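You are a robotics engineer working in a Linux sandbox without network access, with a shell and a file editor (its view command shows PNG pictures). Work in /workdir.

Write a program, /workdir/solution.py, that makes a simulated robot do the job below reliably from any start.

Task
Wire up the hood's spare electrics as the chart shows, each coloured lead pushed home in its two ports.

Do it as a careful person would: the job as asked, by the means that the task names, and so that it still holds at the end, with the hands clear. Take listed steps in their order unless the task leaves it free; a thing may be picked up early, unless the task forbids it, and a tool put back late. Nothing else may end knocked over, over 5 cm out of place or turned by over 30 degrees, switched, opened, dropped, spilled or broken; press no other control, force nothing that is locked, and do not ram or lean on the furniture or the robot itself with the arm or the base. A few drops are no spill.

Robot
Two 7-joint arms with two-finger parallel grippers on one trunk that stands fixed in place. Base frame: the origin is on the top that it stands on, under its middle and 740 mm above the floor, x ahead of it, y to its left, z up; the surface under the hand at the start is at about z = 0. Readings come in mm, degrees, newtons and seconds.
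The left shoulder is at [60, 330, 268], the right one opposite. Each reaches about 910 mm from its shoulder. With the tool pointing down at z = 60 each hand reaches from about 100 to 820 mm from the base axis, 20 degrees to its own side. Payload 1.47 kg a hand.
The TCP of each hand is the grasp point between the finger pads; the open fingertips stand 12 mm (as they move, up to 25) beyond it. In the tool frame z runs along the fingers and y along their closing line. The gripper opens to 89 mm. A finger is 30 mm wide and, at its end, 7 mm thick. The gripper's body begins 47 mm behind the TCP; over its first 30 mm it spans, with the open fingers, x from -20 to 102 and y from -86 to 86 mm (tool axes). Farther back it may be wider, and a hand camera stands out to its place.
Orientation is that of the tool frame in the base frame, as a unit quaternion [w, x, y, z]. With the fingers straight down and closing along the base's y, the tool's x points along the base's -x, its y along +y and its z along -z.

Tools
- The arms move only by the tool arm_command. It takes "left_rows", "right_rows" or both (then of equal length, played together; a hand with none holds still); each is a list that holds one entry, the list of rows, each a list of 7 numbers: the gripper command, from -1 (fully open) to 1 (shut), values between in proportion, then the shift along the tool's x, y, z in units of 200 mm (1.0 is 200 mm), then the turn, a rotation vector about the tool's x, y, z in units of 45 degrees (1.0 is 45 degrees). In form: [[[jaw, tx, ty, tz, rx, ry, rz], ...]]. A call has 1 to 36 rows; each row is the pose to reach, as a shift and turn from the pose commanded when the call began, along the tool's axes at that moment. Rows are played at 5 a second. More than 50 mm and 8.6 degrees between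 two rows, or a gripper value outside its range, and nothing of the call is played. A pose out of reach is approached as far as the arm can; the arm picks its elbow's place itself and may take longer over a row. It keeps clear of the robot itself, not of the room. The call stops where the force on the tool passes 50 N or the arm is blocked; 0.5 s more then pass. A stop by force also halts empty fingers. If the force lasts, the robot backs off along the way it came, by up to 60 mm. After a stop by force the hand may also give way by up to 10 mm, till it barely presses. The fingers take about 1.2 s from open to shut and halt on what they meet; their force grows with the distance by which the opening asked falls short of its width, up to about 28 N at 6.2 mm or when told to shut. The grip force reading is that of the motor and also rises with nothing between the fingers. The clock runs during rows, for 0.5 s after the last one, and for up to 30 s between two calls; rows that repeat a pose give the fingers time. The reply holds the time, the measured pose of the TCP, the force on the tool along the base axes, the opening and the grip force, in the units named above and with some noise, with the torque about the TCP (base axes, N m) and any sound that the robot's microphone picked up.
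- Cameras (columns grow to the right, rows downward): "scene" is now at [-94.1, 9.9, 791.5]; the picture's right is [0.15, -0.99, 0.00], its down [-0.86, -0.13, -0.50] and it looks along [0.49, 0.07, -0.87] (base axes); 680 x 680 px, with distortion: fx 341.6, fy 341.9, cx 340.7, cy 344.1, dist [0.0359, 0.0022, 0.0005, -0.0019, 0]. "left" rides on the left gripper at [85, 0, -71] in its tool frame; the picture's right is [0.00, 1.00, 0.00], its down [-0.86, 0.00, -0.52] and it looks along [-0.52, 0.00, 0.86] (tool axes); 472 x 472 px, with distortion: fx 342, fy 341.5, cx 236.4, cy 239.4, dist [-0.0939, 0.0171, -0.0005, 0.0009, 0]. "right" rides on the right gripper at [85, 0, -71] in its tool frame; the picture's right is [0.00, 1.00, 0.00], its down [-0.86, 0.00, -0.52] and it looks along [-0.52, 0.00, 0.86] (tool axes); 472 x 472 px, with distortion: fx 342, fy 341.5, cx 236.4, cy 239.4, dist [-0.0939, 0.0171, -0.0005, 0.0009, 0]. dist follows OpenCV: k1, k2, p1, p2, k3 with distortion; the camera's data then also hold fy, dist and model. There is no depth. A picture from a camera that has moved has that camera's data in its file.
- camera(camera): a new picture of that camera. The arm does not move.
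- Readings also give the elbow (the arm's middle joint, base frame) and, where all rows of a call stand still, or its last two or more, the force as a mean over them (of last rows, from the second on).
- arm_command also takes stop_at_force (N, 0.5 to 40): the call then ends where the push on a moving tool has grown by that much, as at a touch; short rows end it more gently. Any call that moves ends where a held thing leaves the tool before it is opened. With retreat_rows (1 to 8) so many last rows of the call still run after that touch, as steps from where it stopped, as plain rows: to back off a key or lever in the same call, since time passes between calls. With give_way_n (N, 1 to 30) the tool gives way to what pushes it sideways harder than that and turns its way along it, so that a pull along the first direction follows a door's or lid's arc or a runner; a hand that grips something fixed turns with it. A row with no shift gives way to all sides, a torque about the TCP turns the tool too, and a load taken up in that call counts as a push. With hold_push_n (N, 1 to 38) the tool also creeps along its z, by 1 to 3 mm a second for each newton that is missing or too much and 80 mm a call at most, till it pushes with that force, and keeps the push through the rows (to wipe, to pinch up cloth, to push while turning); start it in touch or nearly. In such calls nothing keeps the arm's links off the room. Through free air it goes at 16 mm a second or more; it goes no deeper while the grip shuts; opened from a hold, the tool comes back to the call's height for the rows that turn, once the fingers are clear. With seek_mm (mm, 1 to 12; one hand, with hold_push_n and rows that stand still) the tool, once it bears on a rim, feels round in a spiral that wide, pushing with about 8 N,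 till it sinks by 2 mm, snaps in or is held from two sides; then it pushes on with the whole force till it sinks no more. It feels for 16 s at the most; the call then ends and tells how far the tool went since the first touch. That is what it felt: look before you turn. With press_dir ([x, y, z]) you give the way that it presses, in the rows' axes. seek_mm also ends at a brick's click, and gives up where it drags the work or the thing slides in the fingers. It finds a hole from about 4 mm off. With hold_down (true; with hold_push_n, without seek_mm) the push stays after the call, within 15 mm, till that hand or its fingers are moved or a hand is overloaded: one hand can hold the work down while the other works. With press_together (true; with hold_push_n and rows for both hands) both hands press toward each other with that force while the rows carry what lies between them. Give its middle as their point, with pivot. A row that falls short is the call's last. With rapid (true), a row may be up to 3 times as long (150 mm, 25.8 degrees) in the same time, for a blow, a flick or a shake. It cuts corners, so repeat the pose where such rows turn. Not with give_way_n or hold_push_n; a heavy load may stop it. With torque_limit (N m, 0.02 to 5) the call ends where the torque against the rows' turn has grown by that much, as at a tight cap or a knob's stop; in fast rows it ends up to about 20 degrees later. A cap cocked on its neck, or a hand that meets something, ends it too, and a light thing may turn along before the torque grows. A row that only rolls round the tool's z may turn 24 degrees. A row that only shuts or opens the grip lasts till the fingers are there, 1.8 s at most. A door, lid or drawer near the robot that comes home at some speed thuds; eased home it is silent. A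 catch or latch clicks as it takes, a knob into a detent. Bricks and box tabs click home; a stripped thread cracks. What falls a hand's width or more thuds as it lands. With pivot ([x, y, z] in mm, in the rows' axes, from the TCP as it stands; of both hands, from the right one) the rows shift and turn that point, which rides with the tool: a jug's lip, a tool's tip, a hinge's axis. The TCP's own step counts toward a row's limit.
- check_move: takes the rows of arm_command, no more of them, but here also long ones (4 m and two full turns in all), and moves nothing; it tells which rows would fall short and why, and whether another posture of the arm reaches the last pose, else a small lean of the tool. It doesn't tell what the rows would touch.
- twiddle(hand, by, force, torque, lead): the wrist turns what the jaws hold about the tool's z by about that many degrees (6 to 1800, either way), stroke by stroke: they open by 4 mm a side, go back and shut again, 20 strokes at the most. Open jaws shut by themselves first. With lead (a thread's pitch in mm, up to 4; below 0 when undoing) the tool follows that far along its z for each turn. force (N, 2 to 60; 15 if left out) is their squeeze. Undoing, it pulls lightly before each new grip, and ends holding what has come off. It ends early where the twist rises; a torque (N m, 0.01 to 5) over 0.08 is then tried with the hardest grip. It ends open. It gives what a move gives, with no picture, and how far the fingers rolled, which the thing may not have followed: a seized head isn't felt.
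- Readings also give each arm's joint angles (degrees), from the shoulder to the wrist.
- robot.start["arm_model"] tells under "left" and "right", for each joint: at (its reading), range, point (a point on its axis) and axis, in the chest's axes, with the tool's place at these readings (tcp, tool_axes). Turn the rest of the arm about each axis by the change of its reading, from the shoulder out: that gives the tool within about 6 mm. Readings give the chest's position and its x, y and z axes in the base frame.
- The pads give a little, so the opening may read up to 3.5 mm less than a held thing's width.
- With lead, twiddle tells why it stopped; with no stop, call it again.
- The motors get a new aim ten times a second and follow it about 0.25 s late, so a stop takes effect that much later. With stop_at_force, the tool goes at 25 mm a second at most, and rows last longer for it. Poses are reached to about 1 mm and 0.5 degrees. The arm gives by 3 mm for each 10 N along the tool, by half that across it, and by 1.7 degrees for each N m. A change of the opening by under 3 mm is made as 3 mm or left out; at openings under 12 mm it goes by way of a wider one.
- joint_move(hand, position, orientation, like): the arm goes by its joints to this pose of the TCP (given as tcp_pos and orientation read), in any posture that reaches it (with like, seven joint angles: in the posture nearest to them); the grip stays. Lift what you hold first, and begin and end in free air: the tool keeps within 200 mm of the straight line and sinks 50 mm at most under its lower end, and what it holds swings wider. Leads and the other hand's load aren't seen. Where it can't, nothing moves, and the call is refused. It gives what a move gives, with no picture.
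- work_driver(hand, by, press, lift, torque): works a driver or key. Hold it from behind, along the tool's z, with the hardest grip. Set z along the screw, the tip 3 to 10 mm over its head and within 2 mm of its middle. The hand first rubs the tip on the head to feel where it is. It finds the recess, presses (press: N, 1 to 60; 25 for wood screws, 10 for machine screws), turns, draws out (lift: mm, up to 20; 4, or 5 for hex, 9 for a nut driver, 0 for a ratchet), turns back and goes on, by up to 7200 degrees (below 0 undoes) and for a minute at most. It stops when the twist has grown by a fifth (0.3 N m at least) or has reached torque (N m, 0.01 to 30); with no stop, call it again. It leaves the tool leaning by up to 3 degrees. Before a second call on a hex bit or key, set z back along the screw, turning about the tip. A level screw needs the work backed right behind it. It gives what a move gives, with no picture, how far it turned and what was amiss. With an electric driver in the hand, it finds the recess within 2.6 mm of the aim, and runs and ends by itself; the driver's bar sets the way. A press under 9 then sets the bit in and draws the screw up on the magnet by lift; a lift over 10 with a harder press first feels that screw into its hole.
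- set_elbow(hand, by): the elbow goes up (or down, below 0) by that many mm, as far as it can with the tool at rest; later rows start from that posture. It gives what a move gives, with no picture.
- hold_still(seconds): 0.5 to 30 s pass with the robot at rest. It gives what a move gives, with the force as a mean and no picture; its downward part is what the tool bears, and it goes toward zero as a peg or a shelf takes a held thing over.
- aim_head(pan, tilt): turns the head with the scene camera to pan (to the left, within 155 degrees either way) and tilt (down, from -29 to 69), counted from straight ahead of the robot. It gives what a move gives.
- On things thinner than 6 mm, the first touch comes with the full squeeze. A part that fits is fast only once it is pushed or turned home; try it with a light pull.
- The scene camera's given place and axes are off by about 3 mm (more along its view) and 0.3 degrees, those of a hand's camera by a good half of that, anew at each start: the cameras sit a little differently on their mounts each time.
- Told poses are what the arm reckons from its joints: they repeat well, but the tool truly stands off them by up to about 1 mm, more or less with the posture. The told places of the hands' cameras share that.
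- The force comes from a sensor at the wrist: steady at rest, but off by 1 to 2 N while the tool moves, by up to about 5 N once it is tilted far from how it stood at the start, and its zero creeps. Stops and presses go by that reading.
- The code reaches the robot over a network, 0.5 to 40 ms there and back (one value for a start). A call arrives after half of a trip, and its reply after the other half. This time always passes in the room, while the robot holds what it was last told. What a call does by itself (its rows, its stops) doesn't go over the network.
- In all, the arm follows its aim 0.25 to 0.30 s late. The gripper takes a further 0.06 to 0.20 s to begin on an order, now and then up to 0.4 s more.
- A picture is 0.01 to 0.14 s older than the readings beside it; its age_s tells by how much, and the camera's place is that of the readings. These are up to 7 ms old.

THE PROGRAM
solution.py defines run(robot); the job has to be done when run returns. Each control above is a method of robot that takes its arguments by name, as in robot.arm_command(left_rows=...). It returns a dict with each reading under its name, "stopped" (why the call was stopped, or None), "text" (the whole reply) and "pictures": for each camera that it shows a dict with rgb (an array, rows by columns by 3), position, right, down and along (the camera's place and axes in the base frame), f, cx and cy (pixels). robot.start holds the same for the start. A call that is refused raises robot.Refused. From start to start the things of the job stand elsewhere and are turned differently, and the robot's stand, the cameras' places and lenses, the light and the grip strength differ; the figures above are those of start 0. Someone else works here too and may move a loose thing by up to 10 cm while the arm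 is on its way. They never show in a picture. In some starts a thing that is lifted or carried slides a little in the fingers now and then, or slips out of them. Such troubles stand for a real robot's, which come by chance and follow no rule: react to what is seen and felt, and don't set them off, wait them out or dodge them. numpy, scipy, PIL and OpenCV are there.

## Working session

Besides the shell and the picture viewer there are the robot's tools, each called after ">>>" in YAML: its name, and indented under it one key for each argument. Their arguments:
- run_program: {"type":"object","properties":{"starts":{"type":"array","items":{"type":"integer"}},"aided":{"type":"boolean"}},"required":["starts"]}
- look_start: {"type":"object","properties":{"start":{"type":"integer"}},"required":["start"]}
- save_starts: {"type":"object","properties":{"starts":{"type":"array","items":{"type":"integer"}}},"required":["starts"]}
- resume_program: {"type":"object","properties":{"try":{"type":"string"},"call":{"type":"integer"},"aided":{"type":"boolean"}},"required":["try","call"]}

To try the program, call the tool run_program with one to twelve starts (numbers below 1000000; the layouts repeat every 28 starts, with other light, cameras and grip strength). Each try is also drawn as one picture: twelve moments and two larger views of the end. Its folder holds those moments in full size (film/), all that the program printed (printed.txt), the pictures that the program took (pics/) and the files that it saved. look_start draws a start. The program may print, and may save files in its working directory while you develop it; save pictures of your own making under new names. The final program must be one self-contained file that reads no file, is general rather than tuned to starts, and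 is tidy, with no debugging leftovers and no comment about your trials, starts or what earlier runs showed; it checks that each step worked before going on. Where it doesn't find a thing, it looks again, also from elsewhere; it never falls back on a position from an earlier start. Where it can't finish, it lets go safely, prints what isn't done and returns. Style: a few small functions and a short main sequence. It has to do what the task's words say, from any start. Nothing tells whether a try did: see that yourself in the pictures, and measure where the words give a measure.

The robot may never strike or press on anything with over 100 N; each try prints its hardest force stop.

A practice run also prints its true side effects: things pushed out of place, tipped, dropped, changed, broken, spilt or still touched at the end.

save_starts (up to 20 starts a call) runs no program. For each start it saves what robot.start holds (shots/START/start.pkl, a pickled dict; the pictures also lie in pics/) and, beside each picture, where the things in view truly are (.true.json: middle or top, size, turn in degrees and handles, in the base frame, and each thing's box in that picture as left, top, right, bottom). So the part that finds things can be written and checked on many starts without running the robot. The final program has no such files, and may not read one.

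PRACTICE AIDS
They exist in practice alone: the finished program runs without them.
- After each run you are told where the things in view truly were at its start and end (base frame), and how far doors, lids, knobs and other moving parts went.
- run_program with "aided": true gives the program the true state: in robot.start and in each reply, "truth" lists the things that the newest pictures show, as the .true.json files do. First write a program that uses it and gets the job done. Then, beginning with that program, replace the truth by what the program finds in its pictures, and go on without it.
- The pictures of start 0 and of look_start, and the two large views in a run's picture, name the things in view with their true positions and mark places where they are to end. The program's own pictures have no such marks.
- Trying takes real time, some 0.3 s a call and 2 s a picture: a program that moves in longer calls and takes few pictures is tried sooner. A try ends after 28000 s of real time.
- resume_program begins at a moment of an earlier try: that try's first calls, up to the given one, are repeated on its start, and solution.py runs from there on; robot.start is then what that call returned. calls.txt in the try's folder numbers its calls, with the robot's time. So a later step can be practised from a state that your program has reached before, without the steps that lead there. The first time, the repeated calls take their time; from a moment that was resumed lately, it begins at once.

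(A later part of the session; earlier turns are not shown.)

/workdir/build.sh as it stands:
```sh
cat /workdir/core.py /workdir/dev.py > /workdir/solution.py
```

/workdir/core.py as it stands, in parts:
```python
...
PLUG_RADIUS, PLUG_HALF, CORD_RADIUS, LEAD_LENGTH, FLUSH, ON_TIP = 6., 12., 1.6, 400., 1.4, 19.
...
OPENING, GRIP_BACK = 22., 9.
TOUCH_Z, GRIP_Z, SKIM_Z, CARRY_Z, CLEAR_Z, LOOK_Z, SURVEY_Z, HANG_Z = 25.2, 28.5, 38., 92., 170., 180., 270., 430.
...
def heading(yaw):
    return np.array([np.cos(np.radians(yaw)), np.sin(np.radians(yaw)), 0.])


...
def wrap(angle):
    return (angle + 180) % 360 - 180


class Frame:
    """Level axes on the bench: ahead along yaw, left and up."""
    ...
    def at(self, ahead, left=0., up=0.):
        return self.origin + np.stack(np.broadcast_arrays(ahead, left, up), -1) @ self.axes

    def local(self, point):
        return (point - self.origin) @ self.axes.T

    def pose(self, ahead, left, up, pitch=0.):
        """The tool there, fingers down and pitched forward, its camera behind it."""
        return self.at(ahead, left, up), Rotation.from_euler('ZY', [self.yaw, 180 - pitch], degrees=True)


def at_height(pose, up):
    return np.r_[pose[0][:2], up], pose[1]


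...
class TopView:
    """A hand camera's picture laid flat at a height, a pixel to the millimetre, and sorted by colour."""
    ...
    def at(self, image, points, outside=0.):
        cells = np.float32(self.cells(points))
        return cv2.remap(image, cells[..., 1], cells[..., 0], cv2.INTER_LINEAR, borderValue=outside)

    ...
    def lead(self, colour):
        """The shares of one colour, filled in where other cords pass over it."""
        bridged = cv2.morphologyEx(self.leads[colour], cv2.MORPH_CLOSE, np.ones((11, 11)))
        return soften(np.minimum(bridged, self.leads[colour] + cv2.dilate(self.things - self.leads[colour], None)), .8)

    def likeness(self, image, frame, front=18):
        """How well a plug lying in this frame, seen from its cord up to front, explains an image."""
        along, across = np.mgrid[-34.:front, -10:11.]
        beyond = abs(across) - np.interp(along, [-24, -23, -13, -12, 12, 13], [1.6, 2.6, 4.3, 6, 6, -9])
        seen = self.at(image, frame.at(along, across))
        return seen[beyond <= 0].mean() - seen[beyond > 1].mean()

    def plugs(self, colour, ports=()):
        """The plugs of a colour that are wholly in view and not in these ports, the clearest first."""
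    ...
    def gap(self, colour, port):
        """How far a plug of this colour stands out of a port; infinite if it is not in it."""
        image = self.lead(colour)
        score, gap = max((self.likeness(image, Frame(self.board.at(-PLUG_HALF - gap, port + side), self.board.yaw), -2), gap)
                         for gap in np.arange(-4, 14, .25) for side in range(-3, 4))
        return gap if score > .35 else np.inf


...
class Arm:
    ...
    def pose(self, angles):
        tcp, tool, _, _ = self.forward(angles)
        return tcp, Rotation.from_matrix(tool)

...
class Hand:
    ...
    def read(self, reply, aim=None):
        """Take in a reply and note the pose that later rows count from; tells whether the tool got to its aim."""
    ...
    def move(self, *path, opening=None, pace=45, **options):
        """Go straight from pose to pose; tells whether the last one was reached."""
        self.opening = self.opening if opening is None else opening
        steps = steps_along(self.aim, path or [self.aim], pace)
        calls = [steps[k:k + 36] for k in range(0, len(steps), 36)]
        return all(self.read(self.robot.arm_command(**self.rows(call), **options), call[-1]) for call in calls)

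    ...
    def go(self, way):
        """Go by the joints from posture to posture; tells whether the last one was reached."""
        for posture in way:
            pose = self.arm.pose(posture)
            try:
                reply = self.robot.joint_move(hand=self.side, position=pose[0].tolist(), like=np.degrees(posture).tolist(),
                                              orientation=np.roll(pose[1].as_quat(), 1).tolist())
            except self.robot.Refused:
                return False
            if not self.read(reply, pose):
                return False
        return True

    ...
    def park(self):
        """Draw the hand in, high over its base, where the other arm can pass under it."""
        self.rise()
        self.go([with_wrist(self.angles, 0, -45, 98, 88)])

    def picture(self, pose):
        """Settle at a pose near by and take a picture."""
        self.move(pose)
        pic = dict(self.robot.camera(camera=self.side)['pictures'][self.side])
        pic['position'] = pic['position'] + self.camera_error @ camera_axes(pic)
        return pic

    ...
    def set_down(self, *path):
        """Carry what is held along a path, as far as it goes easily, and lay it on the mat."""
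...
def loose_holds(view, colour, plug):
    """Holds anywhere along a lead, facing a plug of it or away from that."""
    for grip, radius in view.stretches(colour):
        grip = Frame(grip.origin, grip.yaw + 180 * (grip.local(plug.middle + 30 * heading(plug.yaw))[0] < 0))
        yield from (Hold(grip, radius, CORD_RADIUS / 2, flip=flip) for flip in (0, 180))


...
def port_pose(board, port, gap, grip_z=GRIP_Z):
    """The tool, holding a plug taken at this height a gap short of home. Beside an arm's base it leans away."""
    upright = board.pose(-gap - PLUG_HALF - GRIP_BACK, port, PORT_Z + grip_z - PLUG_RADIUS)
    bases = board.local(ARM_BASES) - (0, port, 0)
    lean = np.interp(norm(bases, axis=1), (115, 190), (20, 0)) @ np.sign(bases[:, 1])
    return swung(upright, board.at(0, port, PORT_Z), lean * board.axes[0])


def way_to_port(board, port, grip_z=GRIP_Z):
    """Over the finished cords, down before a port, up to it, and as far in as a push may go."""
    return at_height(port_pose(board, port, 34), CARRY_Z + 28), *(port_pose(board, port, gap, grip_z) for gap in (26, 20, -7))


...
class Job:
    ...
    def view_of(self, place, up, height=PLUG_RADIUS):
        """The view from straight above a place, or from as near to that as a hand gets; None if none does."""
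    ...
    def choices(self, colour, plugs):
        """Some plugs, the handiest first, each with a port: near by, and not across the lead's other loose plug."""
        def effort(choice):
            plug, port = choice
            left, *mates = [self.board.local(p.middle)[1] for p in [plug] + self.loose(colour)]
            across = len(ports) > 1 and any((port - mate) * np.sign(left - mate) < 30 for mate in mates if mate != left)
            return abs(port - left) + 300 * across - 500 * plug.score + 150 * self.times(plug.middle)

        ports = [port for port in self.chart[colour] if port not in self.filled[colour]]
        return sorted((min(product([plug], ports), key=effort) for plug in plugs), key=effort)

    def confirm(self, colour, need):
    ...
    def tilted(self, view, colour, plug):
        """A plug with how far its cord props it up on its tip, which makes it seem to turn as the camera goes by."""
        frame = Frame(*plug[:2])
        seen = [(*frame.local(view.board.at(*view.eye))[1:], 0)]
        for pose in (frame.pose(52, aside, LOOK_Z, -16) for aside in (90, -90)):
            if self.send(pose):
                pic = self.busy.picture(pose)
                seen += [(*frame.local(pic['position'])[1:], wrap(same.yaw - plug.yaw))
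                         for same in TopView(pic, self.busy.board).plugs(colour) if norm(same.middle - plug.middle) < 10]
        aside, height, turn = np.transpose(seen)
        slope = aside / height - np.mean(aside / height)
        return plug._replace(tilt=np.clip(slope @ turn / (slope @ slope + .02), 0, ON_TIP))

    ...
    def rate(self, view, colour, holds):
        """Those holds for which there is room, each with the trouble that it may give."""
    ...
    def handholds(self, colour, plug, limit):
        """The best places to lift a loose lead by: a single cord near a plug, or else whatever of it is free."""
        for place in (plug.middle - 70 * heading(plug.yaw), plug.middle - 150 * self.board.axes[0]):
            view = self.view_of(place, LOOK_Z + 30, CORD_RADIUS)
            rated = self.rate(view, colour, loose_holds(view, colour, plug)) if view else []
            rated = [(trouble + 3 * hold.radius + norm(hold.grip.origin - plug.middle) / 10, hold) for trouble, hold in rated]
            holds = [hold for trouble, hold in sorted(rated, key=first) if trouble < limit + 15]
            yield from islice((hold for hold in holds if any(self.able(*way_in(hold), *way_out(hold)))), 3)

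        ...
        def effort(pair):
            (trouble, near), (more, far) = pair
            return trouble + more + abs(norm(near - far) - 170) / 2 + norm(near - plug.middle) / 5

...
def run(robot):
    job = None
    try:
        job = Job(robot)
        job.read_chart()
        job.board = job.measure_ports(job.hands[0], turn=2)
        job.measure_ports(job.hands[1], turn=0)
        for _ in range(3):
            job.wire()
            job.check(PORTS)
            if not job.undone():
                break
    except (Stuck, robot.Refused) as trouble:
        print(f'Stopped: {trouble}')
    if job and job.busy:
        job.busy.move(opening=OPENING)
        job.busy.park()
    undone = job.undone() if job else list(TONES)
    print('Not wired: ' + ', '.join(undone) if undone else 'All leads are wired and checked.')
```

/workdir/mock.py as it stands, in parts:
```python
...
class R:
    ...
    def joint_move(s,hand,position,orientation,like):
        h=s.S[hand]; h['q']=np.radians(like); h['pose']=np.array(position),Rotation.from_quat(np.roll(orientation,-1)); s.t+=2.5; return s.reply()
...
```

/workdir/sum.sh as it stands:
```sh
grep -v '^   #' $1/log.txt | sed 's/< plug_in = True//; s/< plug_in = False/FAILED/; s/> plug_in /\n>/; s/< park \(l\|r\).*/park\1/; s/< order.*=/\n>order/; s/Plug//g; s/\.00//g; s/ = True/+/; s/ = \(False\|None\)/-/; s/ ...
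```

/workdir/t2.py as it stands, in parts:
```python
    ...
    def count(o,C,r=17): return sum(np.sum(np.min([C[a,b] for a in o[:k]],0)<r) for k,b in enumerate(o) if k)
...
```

View /workdir/v/ver0.png

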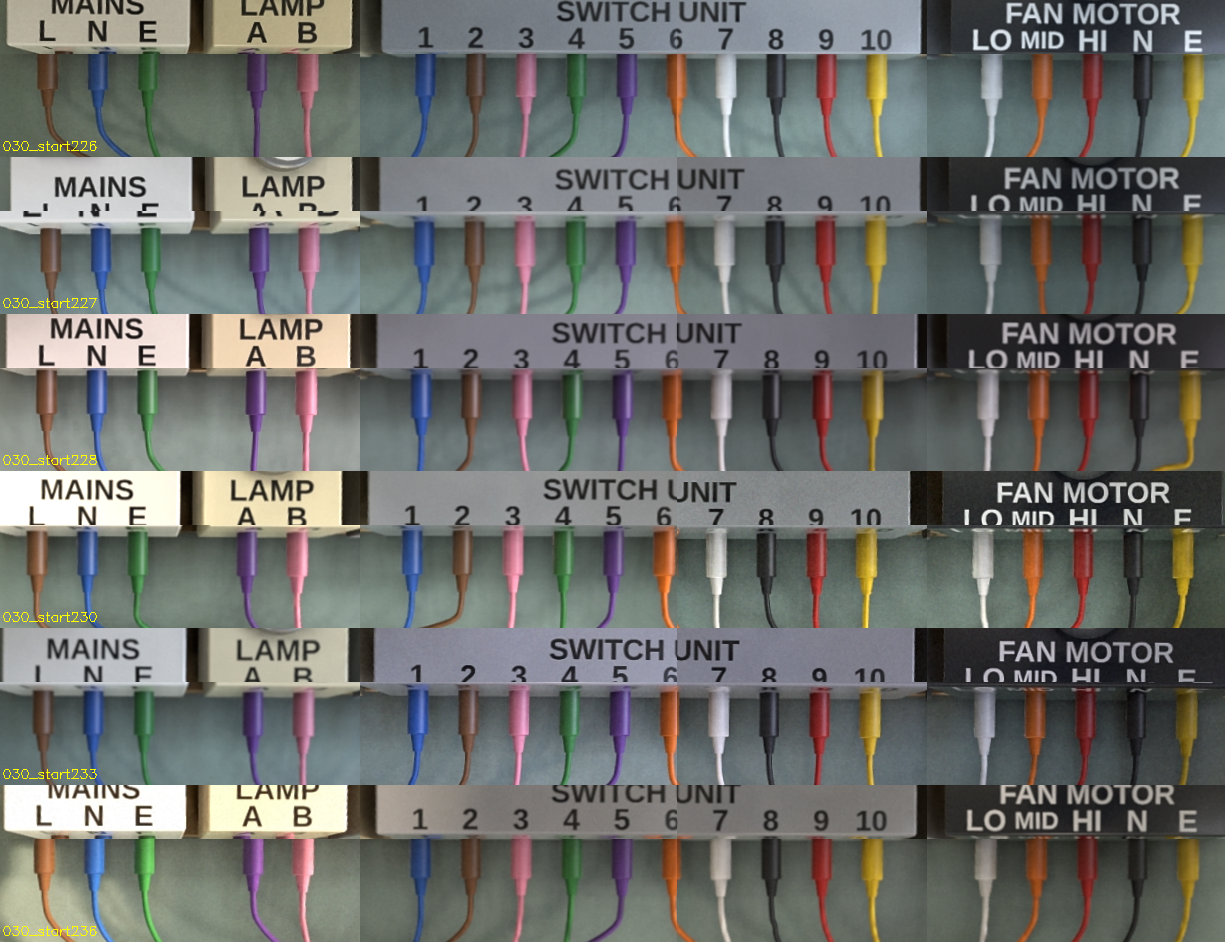

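View /workdir/v/ver1.png

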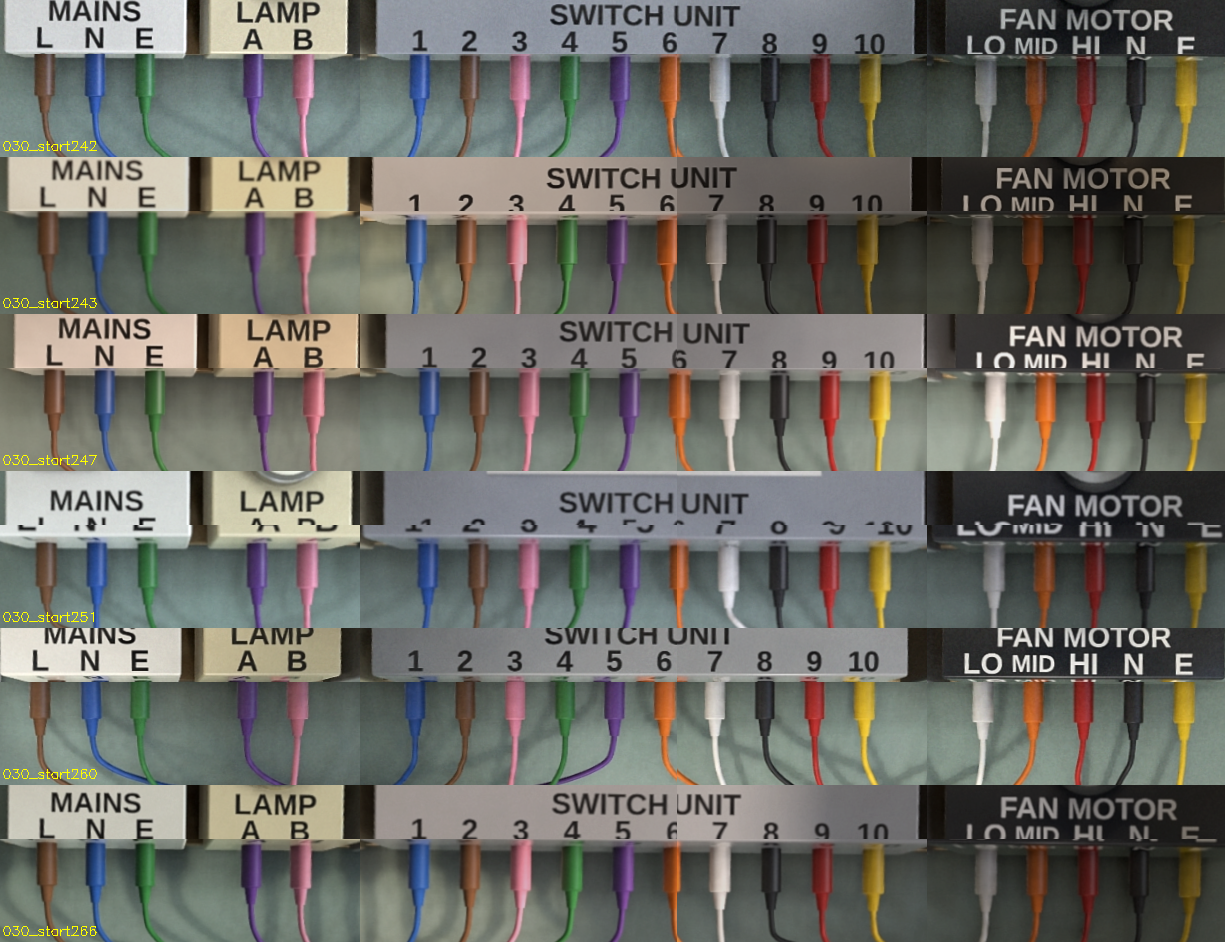

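```bash
cd /workdir; python - <<'E'
import ast, re, collections
src = open('core.py').read()
t = ast.parse(src)
names = collections.Counter(re.findall(r'[A-Za-z_][A-Za-z_0-9]*', src))
defs = [n.name for n in ast.walk(t) if isinstance(n, (ast.FunctionDef, ast.ClassDef))]
defs += [x.id for n in ast.walk(t) if isinstance(n, (ast.Assign,)) for tg in n.targets for x in ast.walk(tg) if isinstance(x, ast.Name)]
defs += [a.asname or a.name for n in ast.walk(t) if isinstance(n, (ast.Import, ast.ImportFrom)) for a in n.names]
print('once:', sorted({d for d in defs if names[d] < 2}))
for i, l in enumerate(src.split('\n'), 1):
    if len(l) > 120: print(i, len(l), l.strip()[:70])
fs = [(n.end_lineno - n.lineno + 1, n.name) for n in ast.walk(t) if isinstance(n, ast.FunctionDef)]
print(len(fs), sorted(fs)[-8:])
E
```

```text
once: ['run']
374 125 score, gap = max((self.likeness(image, Frame(self.board.at(-PLUG_HALF 
544 123 reply = self.robot.joint_move(hand=self.side, position=pose[0].tolist(
653 126 return at_height(port_pose(board, port, 34), CARRY_Z + 28), *(port_pos
857 121 for same in TopView(pic, self.busy.board).plugs(colour) if norm(same.m
905 126 rated = [(trouble + 3 * hold.radius + norm(hold.grip.origin - plug.mid
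130 [(18, 'camera_error'), (18, 'lay_out'), (18, 'lifts'), (19, 'draw_out'), (19, 'follow'), (19, 'run'), (22, 'match_board'), (23, 'plugs')]
```

```bash
cd /workdir; grep -n "push360\|> check" -A1 runs/030_start260/log.txt | cut -c1-200 | head; n=$(grep -n "push360" runs/030_start260/log.txt | head -1 | cut -d: -f1); sed -n "$((n-22)),$((n+8))p" runs/030_start260/log.txt | cut -c1-190; n=$(grep -n "^> check" runs/030_start260/log.txt | tail -1 | cut -d: -f1); sed -n "$n,$((n+50))p" runs/030_start260/log.txt | cut -c1-170
```

```text
214:push360+
215-   #201 t404 R arm_c1 [-19.6, 354.4, 62.8] y0 w12.0 F[-1, -1, 2] j[49, -5, 74, -154, -52, 13] el146 
--
902:> check
903-   #835 t1713 R joint [-240.5, -175.7, 282.7] y-39 w22.0 F[0, 0, 1] j[-7, 0, 117, 168, -72, 12] el7 
find v13 (Plug(-206,-217 y-110 s0.85))
   #180 t345 R joint [-138.5, -297.1, 179.8] y-110 w21.5 F[0, -1, 0] j[40, 40, 80, 170, -74, 71] el-189 
   #182 t346 R arm_c1 [-138.7, -297.3, 180.1] y-109 w21.5 F[0, 0, 0] j[40, 40, 80, 170, -74, 70] el-189 
   #184 t348 R joint [-308.7, -235.9, 179.3] y-110 w21.5 F[0, 0, 0] j[23, 76, 120, 170, -64, 60] el-113 
   #186 t349 R arm_c1 [-308.4, -236.4, 179.5] y-110 w21.5 F[0, 0, 0] j[23, 76, 120, 170, -64, 60] el-113 
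   # tilt 2.2
   # holds v13 B+0:28 B+24:44
   #188 t352 R joint [-241.0, -175.7, 282.6] y-86 w21.5 F[0, 0, 1] j[-7, 3, 117, 168, -72, 59] el8 
   #189 t360 R joint [-185.5, -83.6, 282.3] y-95 w21.5 F[1, 0, 0] j[-7, 5, 117, -167, -72, 60] el10 
   #190 t361 R joint [-203.5, -210.3, 170.4] y-110 w21.5 F[0, 0, 0] j[9, -20, 117, -174, -56, 60] el-42 
B+0:28
   #192 t362 R arm_c2 [-203.5, -210.0, 81.1] y-110 w21.5 F[0, 0, 1] j[17, -20, 123, -168, -42, 55] el-63 
   #193 t365 R arm_c15 [-203.6, -209.4, 29.3] y-109 w21.5 F[0, 0, 0] j[24, -21, 124, -162, -36, 48] el-77 
   #194 t367 R arm_c1 [-203.6, -209.4, 29.4] y-110 w12.0 F[0, 0, 0] j[24, -21, 124, -162, -36, 48] el-77 
rgrasp+
   #195 t368 R arm_c7 [-203.5, -209.6, 29.0] y-110 w12.0 F[0, 0, 1] j[24, -21, 124, -162, -36, 48] el-77 stopped in row 5 (right hand): the force on the tool changed by as much as was asked;
   #196 t372 R arm_c8 [-197.6, -193.9, 92.3] y-110 w12.0 F[0, 0, 0] j[15, -31, 124, -168, -43, 58] el-38 
   #197 t387 R arm_c36 [-108.3, 152.3, 109.9] y-40 w12.0 F[0, 0, 0] j[13, -2, 122, -162, -40, 39] el41 
   #198 t398 R arm_c28 [-41.7, 354.5, 62.8] y-0 w12.0 F[0, 0, 0] j[44, -4, 83, -154, -47, 13] el140 
   #199 t401 R arm_c9 [-29.9, 354.3, 63.7] y-0 w12.0 F[-2, -1, 1] j[46, -5, 79, -154, -49, 13] el143 stopped in row 9 (right hand): the force on the tool changed by as much as was asked; the
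   #200 t403 R arm_c10 [-19.5, 354.5, 62.9] y1 w12.0 F[-17, -5, 6] j[49, -5, 74, -154, -52, 13] el146 heard: snap
   # pushed grip_z 28.2 dz 0.1 calls 2 end [-19.2, 353.4, 62.9]
push360+
   #201 t404 R arm_c1 [-19.6, 354.4, 62.8] y0 w12.0 F[-1, -1, 2] j[49, -5, 74, -154, -52, 13] el146 
   #202 t405 R arm_c1 [-19.7, 356.2, 61.9] y1 w21.2 F[-1, 2, 1] j[49, -5, 74, -154, -52, 13] el147 
   #203 t406 R arm_c2 [-29.7, 355.0, 62.5] y1 w21.2 F[1, 2, 0] j[47, -5, 78, -154, -50, 13] el145 
   #204 t407 R arm_c3 [-29.7, 354.4, 106.1] y0 w21.5 F[0, 0, 0] j[44, -7, 76, -154, -55, 15] el143 
   #205 t408 R arm_c2 [-30.1, 354.6, 124.3] y1 w21.5 F[0, 0, 0] j[42, -8, 75, -155, -58, 16] el142 right hand out of reach, approached as far as the arm can: row 1 (row 1: the arm would meet
< plug_in = True
> plug_in  pink
   #206 t409 R arm_c2 [-30.1, 354.7, 124.3] y0 w21.5 F[0, -1, 0] j[42, -8, 75, -155, -58, 16] el142 right hand out of reach, approached as far as the arm can: row 1 (row 1: the arm would mee
> check
   #835 t1713 R joint [-240.5, -175.7, 282.7] y-39 w22.0 F[0, 0, 1] j[-7, 0, 117, 168, -72, 12] el7 
   #836 t1719 R joint [-207.5, -132.3, 283.1] y6 w22.0 F[0, -1, 1] j[-38, -1, 141, 0, 77, 144] el85 
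   #837 t1721 R joint [37.2, -264.7, 179.7] y-0 w22.0 F[0, 0, 1] j[33, -1, 78, -7, 84, 155] el-75 
   #839 t1722 R arm_c1 [36.9, -264.5, 179.8] y-0 w22.0 F[0, 0, 1] j[33, -1, 78, -7, 83, 155] el-75 
-1.75
-2.75
-2.75
-2.75
-0.75
   #841 t1724 R joint [-263.7, -176.6, 636.6] y-1 w22.0 F[0, 0, 1] j[-45, 0, 98, 0, 88, 143] el136 
< park right = None
   #842 t1726 L joint [36.6, -75.5, 179.0] y0 w22.0 F[-1, -1, 0] j[21, 6, 99, 15, 64, -105] el331 
   #844 t1728 L arm_c1 [36.4, -75.4, 179.7] y0 w22.0 F[0, -1, 0] j[21, 6, 99, 15, 63, -105] el333 
-2.5
-2.5
-2.5
-1.5
-2.5
   #846 t1730 L joint [36.8, 75.5, 180.7] y-0 w22.0 F[0, -1, 0] j[-6, 5, 133, 19, 58, -112] el463 
   #848 t1730 L arm_c1 [37.3, 74.6, 180.7] y0 w22.0 F[0, -1, 1] j[-6, 5, 132, 19, 58, -112] el461 
-2.0
-1.0
-1.0
-2.0
0.0
   #850 t1732 L joint [36.8, 287.0, 179.7] y0 w22.0 F[0, -1, 0] j[-54, -1, 166, 14, 75, -118] el673 
   #852 t1733 L arm_c1 [37.1, 286.1, 179.7] y0 w22.0 F[0, -1, 0] j[-54, -1, 166, 14, 75, -118] el671 
-1.25
-1.25
-1.25
-1.25
-2.25
   #854 t1735 L joint [-63.9, 203.3, 283.0] y-43 w22.0 F[0, -1, 0] j[-38, 0, 141, 0, 77, -118] el616 
   #855 joint_move REFUSED it found no way there; nothing moved
   #856 t1736 L joint [-110.5, 220.8, 282.7] y-53 w22.0 F[0, -1, 0] j[-38, 0, 141, 0, 77, -118] el608 
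   #857 t1742 L joint [-59.5, 203.5, 282.4] y23 w22.0 F[0, -1, 0] j[-7, 6, 117, 169, -72, 140] el467 
   #858 joint_move REFUSED it found no way there; nothing moved
   #859 t1745 L joint [154.5, 413.0, 544.6] y92 w22.0 F[0, -1, 0] j[-45, 0, 98, 168, -88, 140] el602 
< park left = None
   #860 t1747 R joint [-207.9, -132.8, 283.8] y6 w22.0 F[0, 0, 2] j[-38, -1, 141, -1, 77, 144] el84 
   #861 t1751 R joint [-185.8, -83.3, 282.7] y-58 w22.0 F[0, 0, 1] j[-7, -4, 117, -168, -72, 24] el5 
   #862 joint_move REFUSED it found no way there; nothing moved
   #863 t1752 R joint [-185.8, -83.3, 282.6] y-58 w22.0 F[0, 0, 1] j[-7, -4, 117, -168, -72, 24] el5 
   #864 t1760 R joint [-240.7, -175.7, 282.8] y-69 w22.0 F[0, 0, 1] j[-7, 6, 117, 169, -72, 41] el10 
   #865 joint_move REFUSED it found no way there; nothing moved
   #866 t1761 R joint [-240.5, -175.8, 282.8] y-68 w22.0 F[0, 0, 1] j[-7, 5, 117, 169, -72, 40] el10 
   #867 t1765 R joint [-207.9, -132.8, 283.9] y-68 w22.0 F[0, 0, 1] j[-38, -2, 141, -1, 77, -142] el80 
   #868 joint_move REFUSED it found no way there; nothing moved
   #869 t1768 R joint [-262.9, -177.5, 635.3] y-90 w22.0 F[1, 0, 1] j[-45, 0, 98, 0, 88, -142] el135 
< park right = None
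```

```bash
cd /workdir; cat mock.py | head -70
```

```text
# kinematic mock: python mock.py START  -> /tmp/mock/log.txt
import os,sys,json,pickle,numpy as np,cv2
from view import load
i=int(sys.argv[1]); src=open('core.py').read()+open('dev.py').read()
BS=pickle.load(open('boards.pkl','rb')); T=json.load(open(f'shots/{i}/pics/000_scene.true.json'))['things']
os.makedirs(f'/tmp/mock{i}',exist_ok=True); os.chdir(f'/tmp/mock{i}')
exec(compile(src,'sol','exec'))
B=Frame(*BS[i%28]); rng=np.random.default_rng(i)
CH=dict(blue=[330,135],brown=[360,105],pink=[205,75],green=[300,45],purple=[235,15],orange=[-15,-235],white=[-45,-205],black=[-75,-295],red=[-105,-265],yellow=[-135,-325])
match_chart=lambda p,b:CH; _mp=lambda b,p,t:(B,1); _fb=lambda r:B; camera_error=lambda *a:np.zeros(3)
P=[dict(c=t['name'].split()[0],p=np.array(t['centre'])-heading(t['yaw']-90),y=t['yaw']-90,port=None) for t in T if 'plug' in t['name']]
for k,c in enumerate(list(TONES)[5:]):
    a=rng.uniform(-160,-42)
    for d in (0,36): P.append(dict(c=c,p=B.at(a,-10-78*k-d,6),y=B.yaw+rng.uniform(-15,15),port=None))
RAT=1.1*np.exp(np.array(list(TONES.values()))@np.linalg.inv([[1/3,1,0],[1/3,-1,-1],[1/3,0,1]]))-.1
COL={c:np.clip(r*MAT,0,255).tolist() for c,r in zip(TONES,RAT)}
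class R:
    class Refused(Exception): pass
    def __init__(s):
        s.start=load(i); s.t=0; s.S={}; s.held=None
        for d in ('left','right'):
            A=Arm(s.start['arm_model'][d],s.start['chest position']); q=np.radians(s.start[d+'_joint angles']); s.S[d]=dict(A=A,q=q,pose=A.pose(q),w=88.8)
    def reply(s,text=''):
        r=dict(text=text,stopped=None,clock=s.t)
        for d,h in s.S.items():
            r.update({d+'_tcp_pos':h['pose'][0].tolist(),d+'_orientation':np.roll(h['pose'][1].as_quat(),1).tolist(),d+'_joint angles':np.degrees(h['q']).tolist(),d+'_gripper_width':h['w'],d+'_wrist_force':[0,0,0],d+'_elbow':h['A'].forward(h['q'])[2][3].tolist()})
        return r
    def check_move(s,**k):
        assert len(next(iter(k.values()))[0])<=36; return dict(text='every row is in reach')
    def joint_move(s,hand,position,orientation,like):
        h=s.S[hand]; h['q']=np.radians(like); h['pose']=np.array(position),Rotation.from_quat(np.roll(orientation,-1)); s.t+=2.5; return s.reply()
    def arm_command(s,**k):
        d='left' if 'left_rows' in k else 'right'; h=s.S[d]; rows=np.array(k[d+'_rows'][0]); p0,r0=h['pose']; text=''
        assert len(rows)<=36 and norm(np.diff(np.vstack([np.zeros(7),rows])[:,1:4],axis=0),axis=1).max()*200<50
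        poses=[(p0+r0.apply(r[1:4]*200),r0*Rotation.from_rotvec(r[4:]*45,degrees=True)) for r in rows]
        q=h['A'].follow(h['q'],poses)
        if not q: return s.reply('fell short; the commanded pose')
        h['q']=q[-1]; h['pose']=poses[-1]; s.t+=.5+len(rows)*.2; w=44.7*(1-rows[-1,0]); F=Frame(poses[-1][0],bearing(poses[-1][1].apply((-1,0,0))))
        if w<1 and not s.held:
            h['w']=0
            for x in P:
                l=F.local(x['p'])
                if abs(l[1])<6 and -5<l[0]<140 and abs(poses[-1][0][2]-22-x['p'][2])<8 and rng.random()>.15: s.held=x,l[0]; h['w']=12 if l[0]<25 else 2.8; break
        elif w>1:
            if s.held and s.held[0]['port'] is None: s.held[0]['p'][2]=6
            s.held=None; h['w']=w
        if s.held:
            x=s.held[0]; x['p']=F.at(s.held[1],0,poses[-1][0][2]-22); x['y']=F.yaw; l=B.local(x['p'])
            if l[0]>-12 and l[2]>30 and rng.random()>-1:
                x['port']=PORTS[abs(PORTS-l[1]).argmin()]; x['p']=B.at(-12-3*(rng.random()<.1),x['port'],42); text='heard: snap'
            if l[0]<-30: x['port']=None
            if l[0]>-12 and l[2]>30: h['pose']=B.at(-18,l[1],poses[-1][0][2]),poses[-1][1]; text+=' commanded pose'
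        return s.reply(text)
    def camera(s,camera):
        p,r=s.S[camera]['pose']; pic=dict(s.start['pictures'][camera],position=p+r.apply((85,0,-71)),right=r.apply((0,1,0)),down=r.apply((-.857,0,-.515)),along=r.apply((-.515,0,.857)))
        im=np.zeros((472,472,3),np.uint8)+np.uint8(MAT)
        for x in sorted(P,key=lambda x:x['p'][2]):
            F=Frame(x['p'],x['y']); z=x['p'][2]
            for pts in (F.at(*np.array([(12,6),(-12,6),(-13,4.3),(-24,2),(-24,-2),(-13,-4.3),(-12,-6),(12,-6)]).T,z),): cv2.fillPoly(im,[np.int32(project(pic,pts)*8)],COL[x['c']],shift=3)
            end=F.at(-160,0,2) if x['port'] is None else B.at(-140,np.mean(CH[x['c']]),20)
            cv2.polylines(im,[np.int32(project(pic,np.linspace(F.at(-24 if x['port'] is None else -45,0,z),end,9))*8)],False,COL[x['c']],3,shift=3)
            cv2.polylines(im,[np.int32(project(pic,F.at([-24,-45],0,z))*8)],False,COL[x['c']],3,shift=3)
        return dict(pictures={camera:dict(pic,rgb=cv2.blur(im,(2,2)))})
cv2.setNumThreads(1); run(R())
```

```bash
cd /workdir; python - <<'E'
s = open('core.py').read()
def rep(a, b):
    global s
    assert s.count(a) == 1, a
    s = s.replace(a, b)
rep("""        image = self.lead(colour)
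        score, gap = max((self.likeness(image, Frame(self.board.at(-PLUG_HALF - gap, port + side), self.board.yaw), -2), gap)
                         for gap in np.arange(-4, 14, .25) for side in range(-3, 4))
""", """        def fit(gap, side):
            return self.likeness(image, Frame(self.board.at(-PLUG_HALF - gap, port + side), self.board.yaw), -2)

        image = self.lead(colour)
        score, gap = max((fit(gap, side), gap) for gap in np.arange(-4, 14, .25) for side in range(-3, 4))
""")
rep("""                reply = self.robot.joint_move(hand=self.side, position=pose[0].tolist(), like=np.degrees(posture).tolist(),
                                              orientation=np.roll(pose[1].as_quat(), 1).tolist())
""", """                reply = self.robot.joint_move(hand=self.side, position=pose[0].tolist(),
                                              orientation=np.roll(pose[1].as_quat(), 1).tolist(),
                                              like=np.degrees(posture).tolist())
""")
rep("""    return at_height(port_pose(board, port, 34), CARRY_Z + 28), *(port_pose(board, port, gap, grip_z) for gap in (26, 20, -7))
""", """    over = at_height(port_pose(board, port, 34), CARRY_Z + 28)
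    return over, *(port_pose(board, port, gap, grip_z) for gap in (26, 20, -7))
""")
rep("""                pic = self.busy.picture(pose)
                seen += [(*frame.local(pic['position'])[1:], wrap(same.yaw - plug.yaw))
                         for same in TopView(pic, self.busy.board).plugs(colour) if norm(same.middle - plug.middle) < 10]
""", """                pic = self.busy.picture(pose)
                same = [p for p in TopView(pic, self.busy.board).plugs(colour) if norm(p.middle - plug.middle) < 10]
                seen += [(*frame.local(pic['position'])[1:], wrap(p.yaw - plug.yaw)) for p in same]
""")
rep("""        for place in (plug.middle - 70 * heading(plug.yaw), plug.middle - 150 * self.board.axes[0]):
            view = self.view_of(place, LOOK_Z + 30, CORD_RADIUS)
            rated = self.rate(view, colour, loose_holds(view, colour, plug)) if view else []
            rated = [(trouble + 3 * hold.radius + norm(hold.grip.origin - plug.middle) / 10, hold) for trouble, hold in rated]
            holds = [hold for trouble, hold in sorted(rated, key=first) if trouble < limit + 15]
""", """        def effort(choice):
            trouble, hold = choice
            return trouble + 3 * hold.radius + norm(hold.grip.origin - plug.middle) / 10

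        for place in (plug.middle - 70 * heading(plug.yaw), plug.middle - 150 * self.board.axes[0]):
            view = self.view_of(place, LOOK_Z + 30, CORD_RADIUS)
            rated = self.rate(view, colour, loose_holds(view, colour, plug)) if view else []
            holds = [choice[1] for choice in sorted(rated, key=effort) if effort(choice) < limit + 15]
""")
rep("""        job.busy.move(opening=OPENING)
        job.busy.park()
""", """        job.busy.set_down()
        job.busy.park()
""")
open('core.py', 'w').write(s)
E
sh build.sh; (timeout 550 python mock.py 7 > /tmp/m7.txt 2>&1 &) ; timeout 550 python mock.py 13 > /tmp/m13.txt 2>&1; sleep 5; cat /tmp/m7.txt /tmp/m13.txt; tail -12 /tmp/mock13/log.txt | cut -c1-160
```

```text
All leads are wired and checked.
Not wired: blue
press-325+SNAP
   #2520 t3600 R arm_c1 [-18.0, -325.0, 62.5] y0 w12.0 F[0, 0, 0] j[30, 18, 107, 167, -45, -1] el-306 heard: snap commanded pose
   #2521 t3600 R arm_c1 [-18.0, -325.0, 62.5] y0 w22.0 F[0, 0, 0] j[30, 18, 107, 167, -45, -1] el-306 
   #2522 t3601 R arm_c2 [-30.0, -325.0, 62.5] y0 w22.0 F[0, 0, 0] j[28, 19, 110, 168, -44, -1] el-305 
   #2523 t3602 R arm_c3 [-30.0, -325.0, 107.0] y0 w22.0 F[0, 0, 0] j[24, 20, 108, 170, -50, -3] el-299 
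   #2524 t3603 R arm_c2 [-30.0, -325.0, 170.0] y0 w22.0 F[0, 0, 0] j[19, 21, 104, 172, -59, -5] el-291 
   #2525 t3604 R arm_c1 [-30.0, -325.0, 170.0] y0 w22.0 F[0, 0, 0] j[19, 21, 104, 172, -59, -5] el-291 
   #2526 t3605 R arm_c1 [-30.0, -325.0, 170.0] y0 w22.0 F[0, 0, 0] j[19, 21, 104, 172, -59, -5] el-291 
   #2527 t3605 R arm_c1 [-30.0, -325.0, 170.0] y0 w22.0 F[0, 0, 0] j[19, 21, 104, 172, -59, -5] el-291 
   #2528 t3608 R joint [-266.7, -290.3, 545.2] y7 w22.0 F[0, 0, 0] j[-45, 0, 98, 168, -88, -5] el-238 
< park right = None
real 216 s
```

```bash
cd /workdir; sh sum.sh /tmp/mock13 300 | grep blue | cut -c1-330 | head -5; cp core.py old/core_v10.py
```

```text
>order (pink blue purple brown green) 
> blue v5 ((-62,32 y-12) (-55,68 y-13 s0.91)) lgrasp+ push135+ 
> blue v6 ((-55,68 y-12)) DRAW#113 rgrasp+ push330+ ->((-250,180 y0 s1)) v11 ((-55,68 y-12)) DRAW#165 rgrasp+ push330+ ->((-220,120 y0 s1)) v18 ((-55,68 y-12)) B+24:65 rgrasp-#216 v21 ((-55,68 y-13)) DRAW#233 rgrasp+ push330+ ->((-250,120 y0 s1)) v28 ((-55,68 y-12)) DRAW#280 rgrasp+ push330+ ->((-22
>order (blue) 
> blue v106 ((-55,68 y-13)) DRAW#1246 rgrasp+ push330+ ->((-250,180 y0 s1)) v113 ((-54,68 y-13)) DRAW#1297 rgrasp+ push330+ ->((-220,120 y0 s1)) v120 ((-54,68 y-13)) DRAW#1344 rgrasp+ push330+ ->((-250,120 y0 s1)) v127 ((-54,68 y-13)) DRAW#1391 rgrasp-#1395 rgrasp-#1403 none DRAW#1409 rgrasp+ push33
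```

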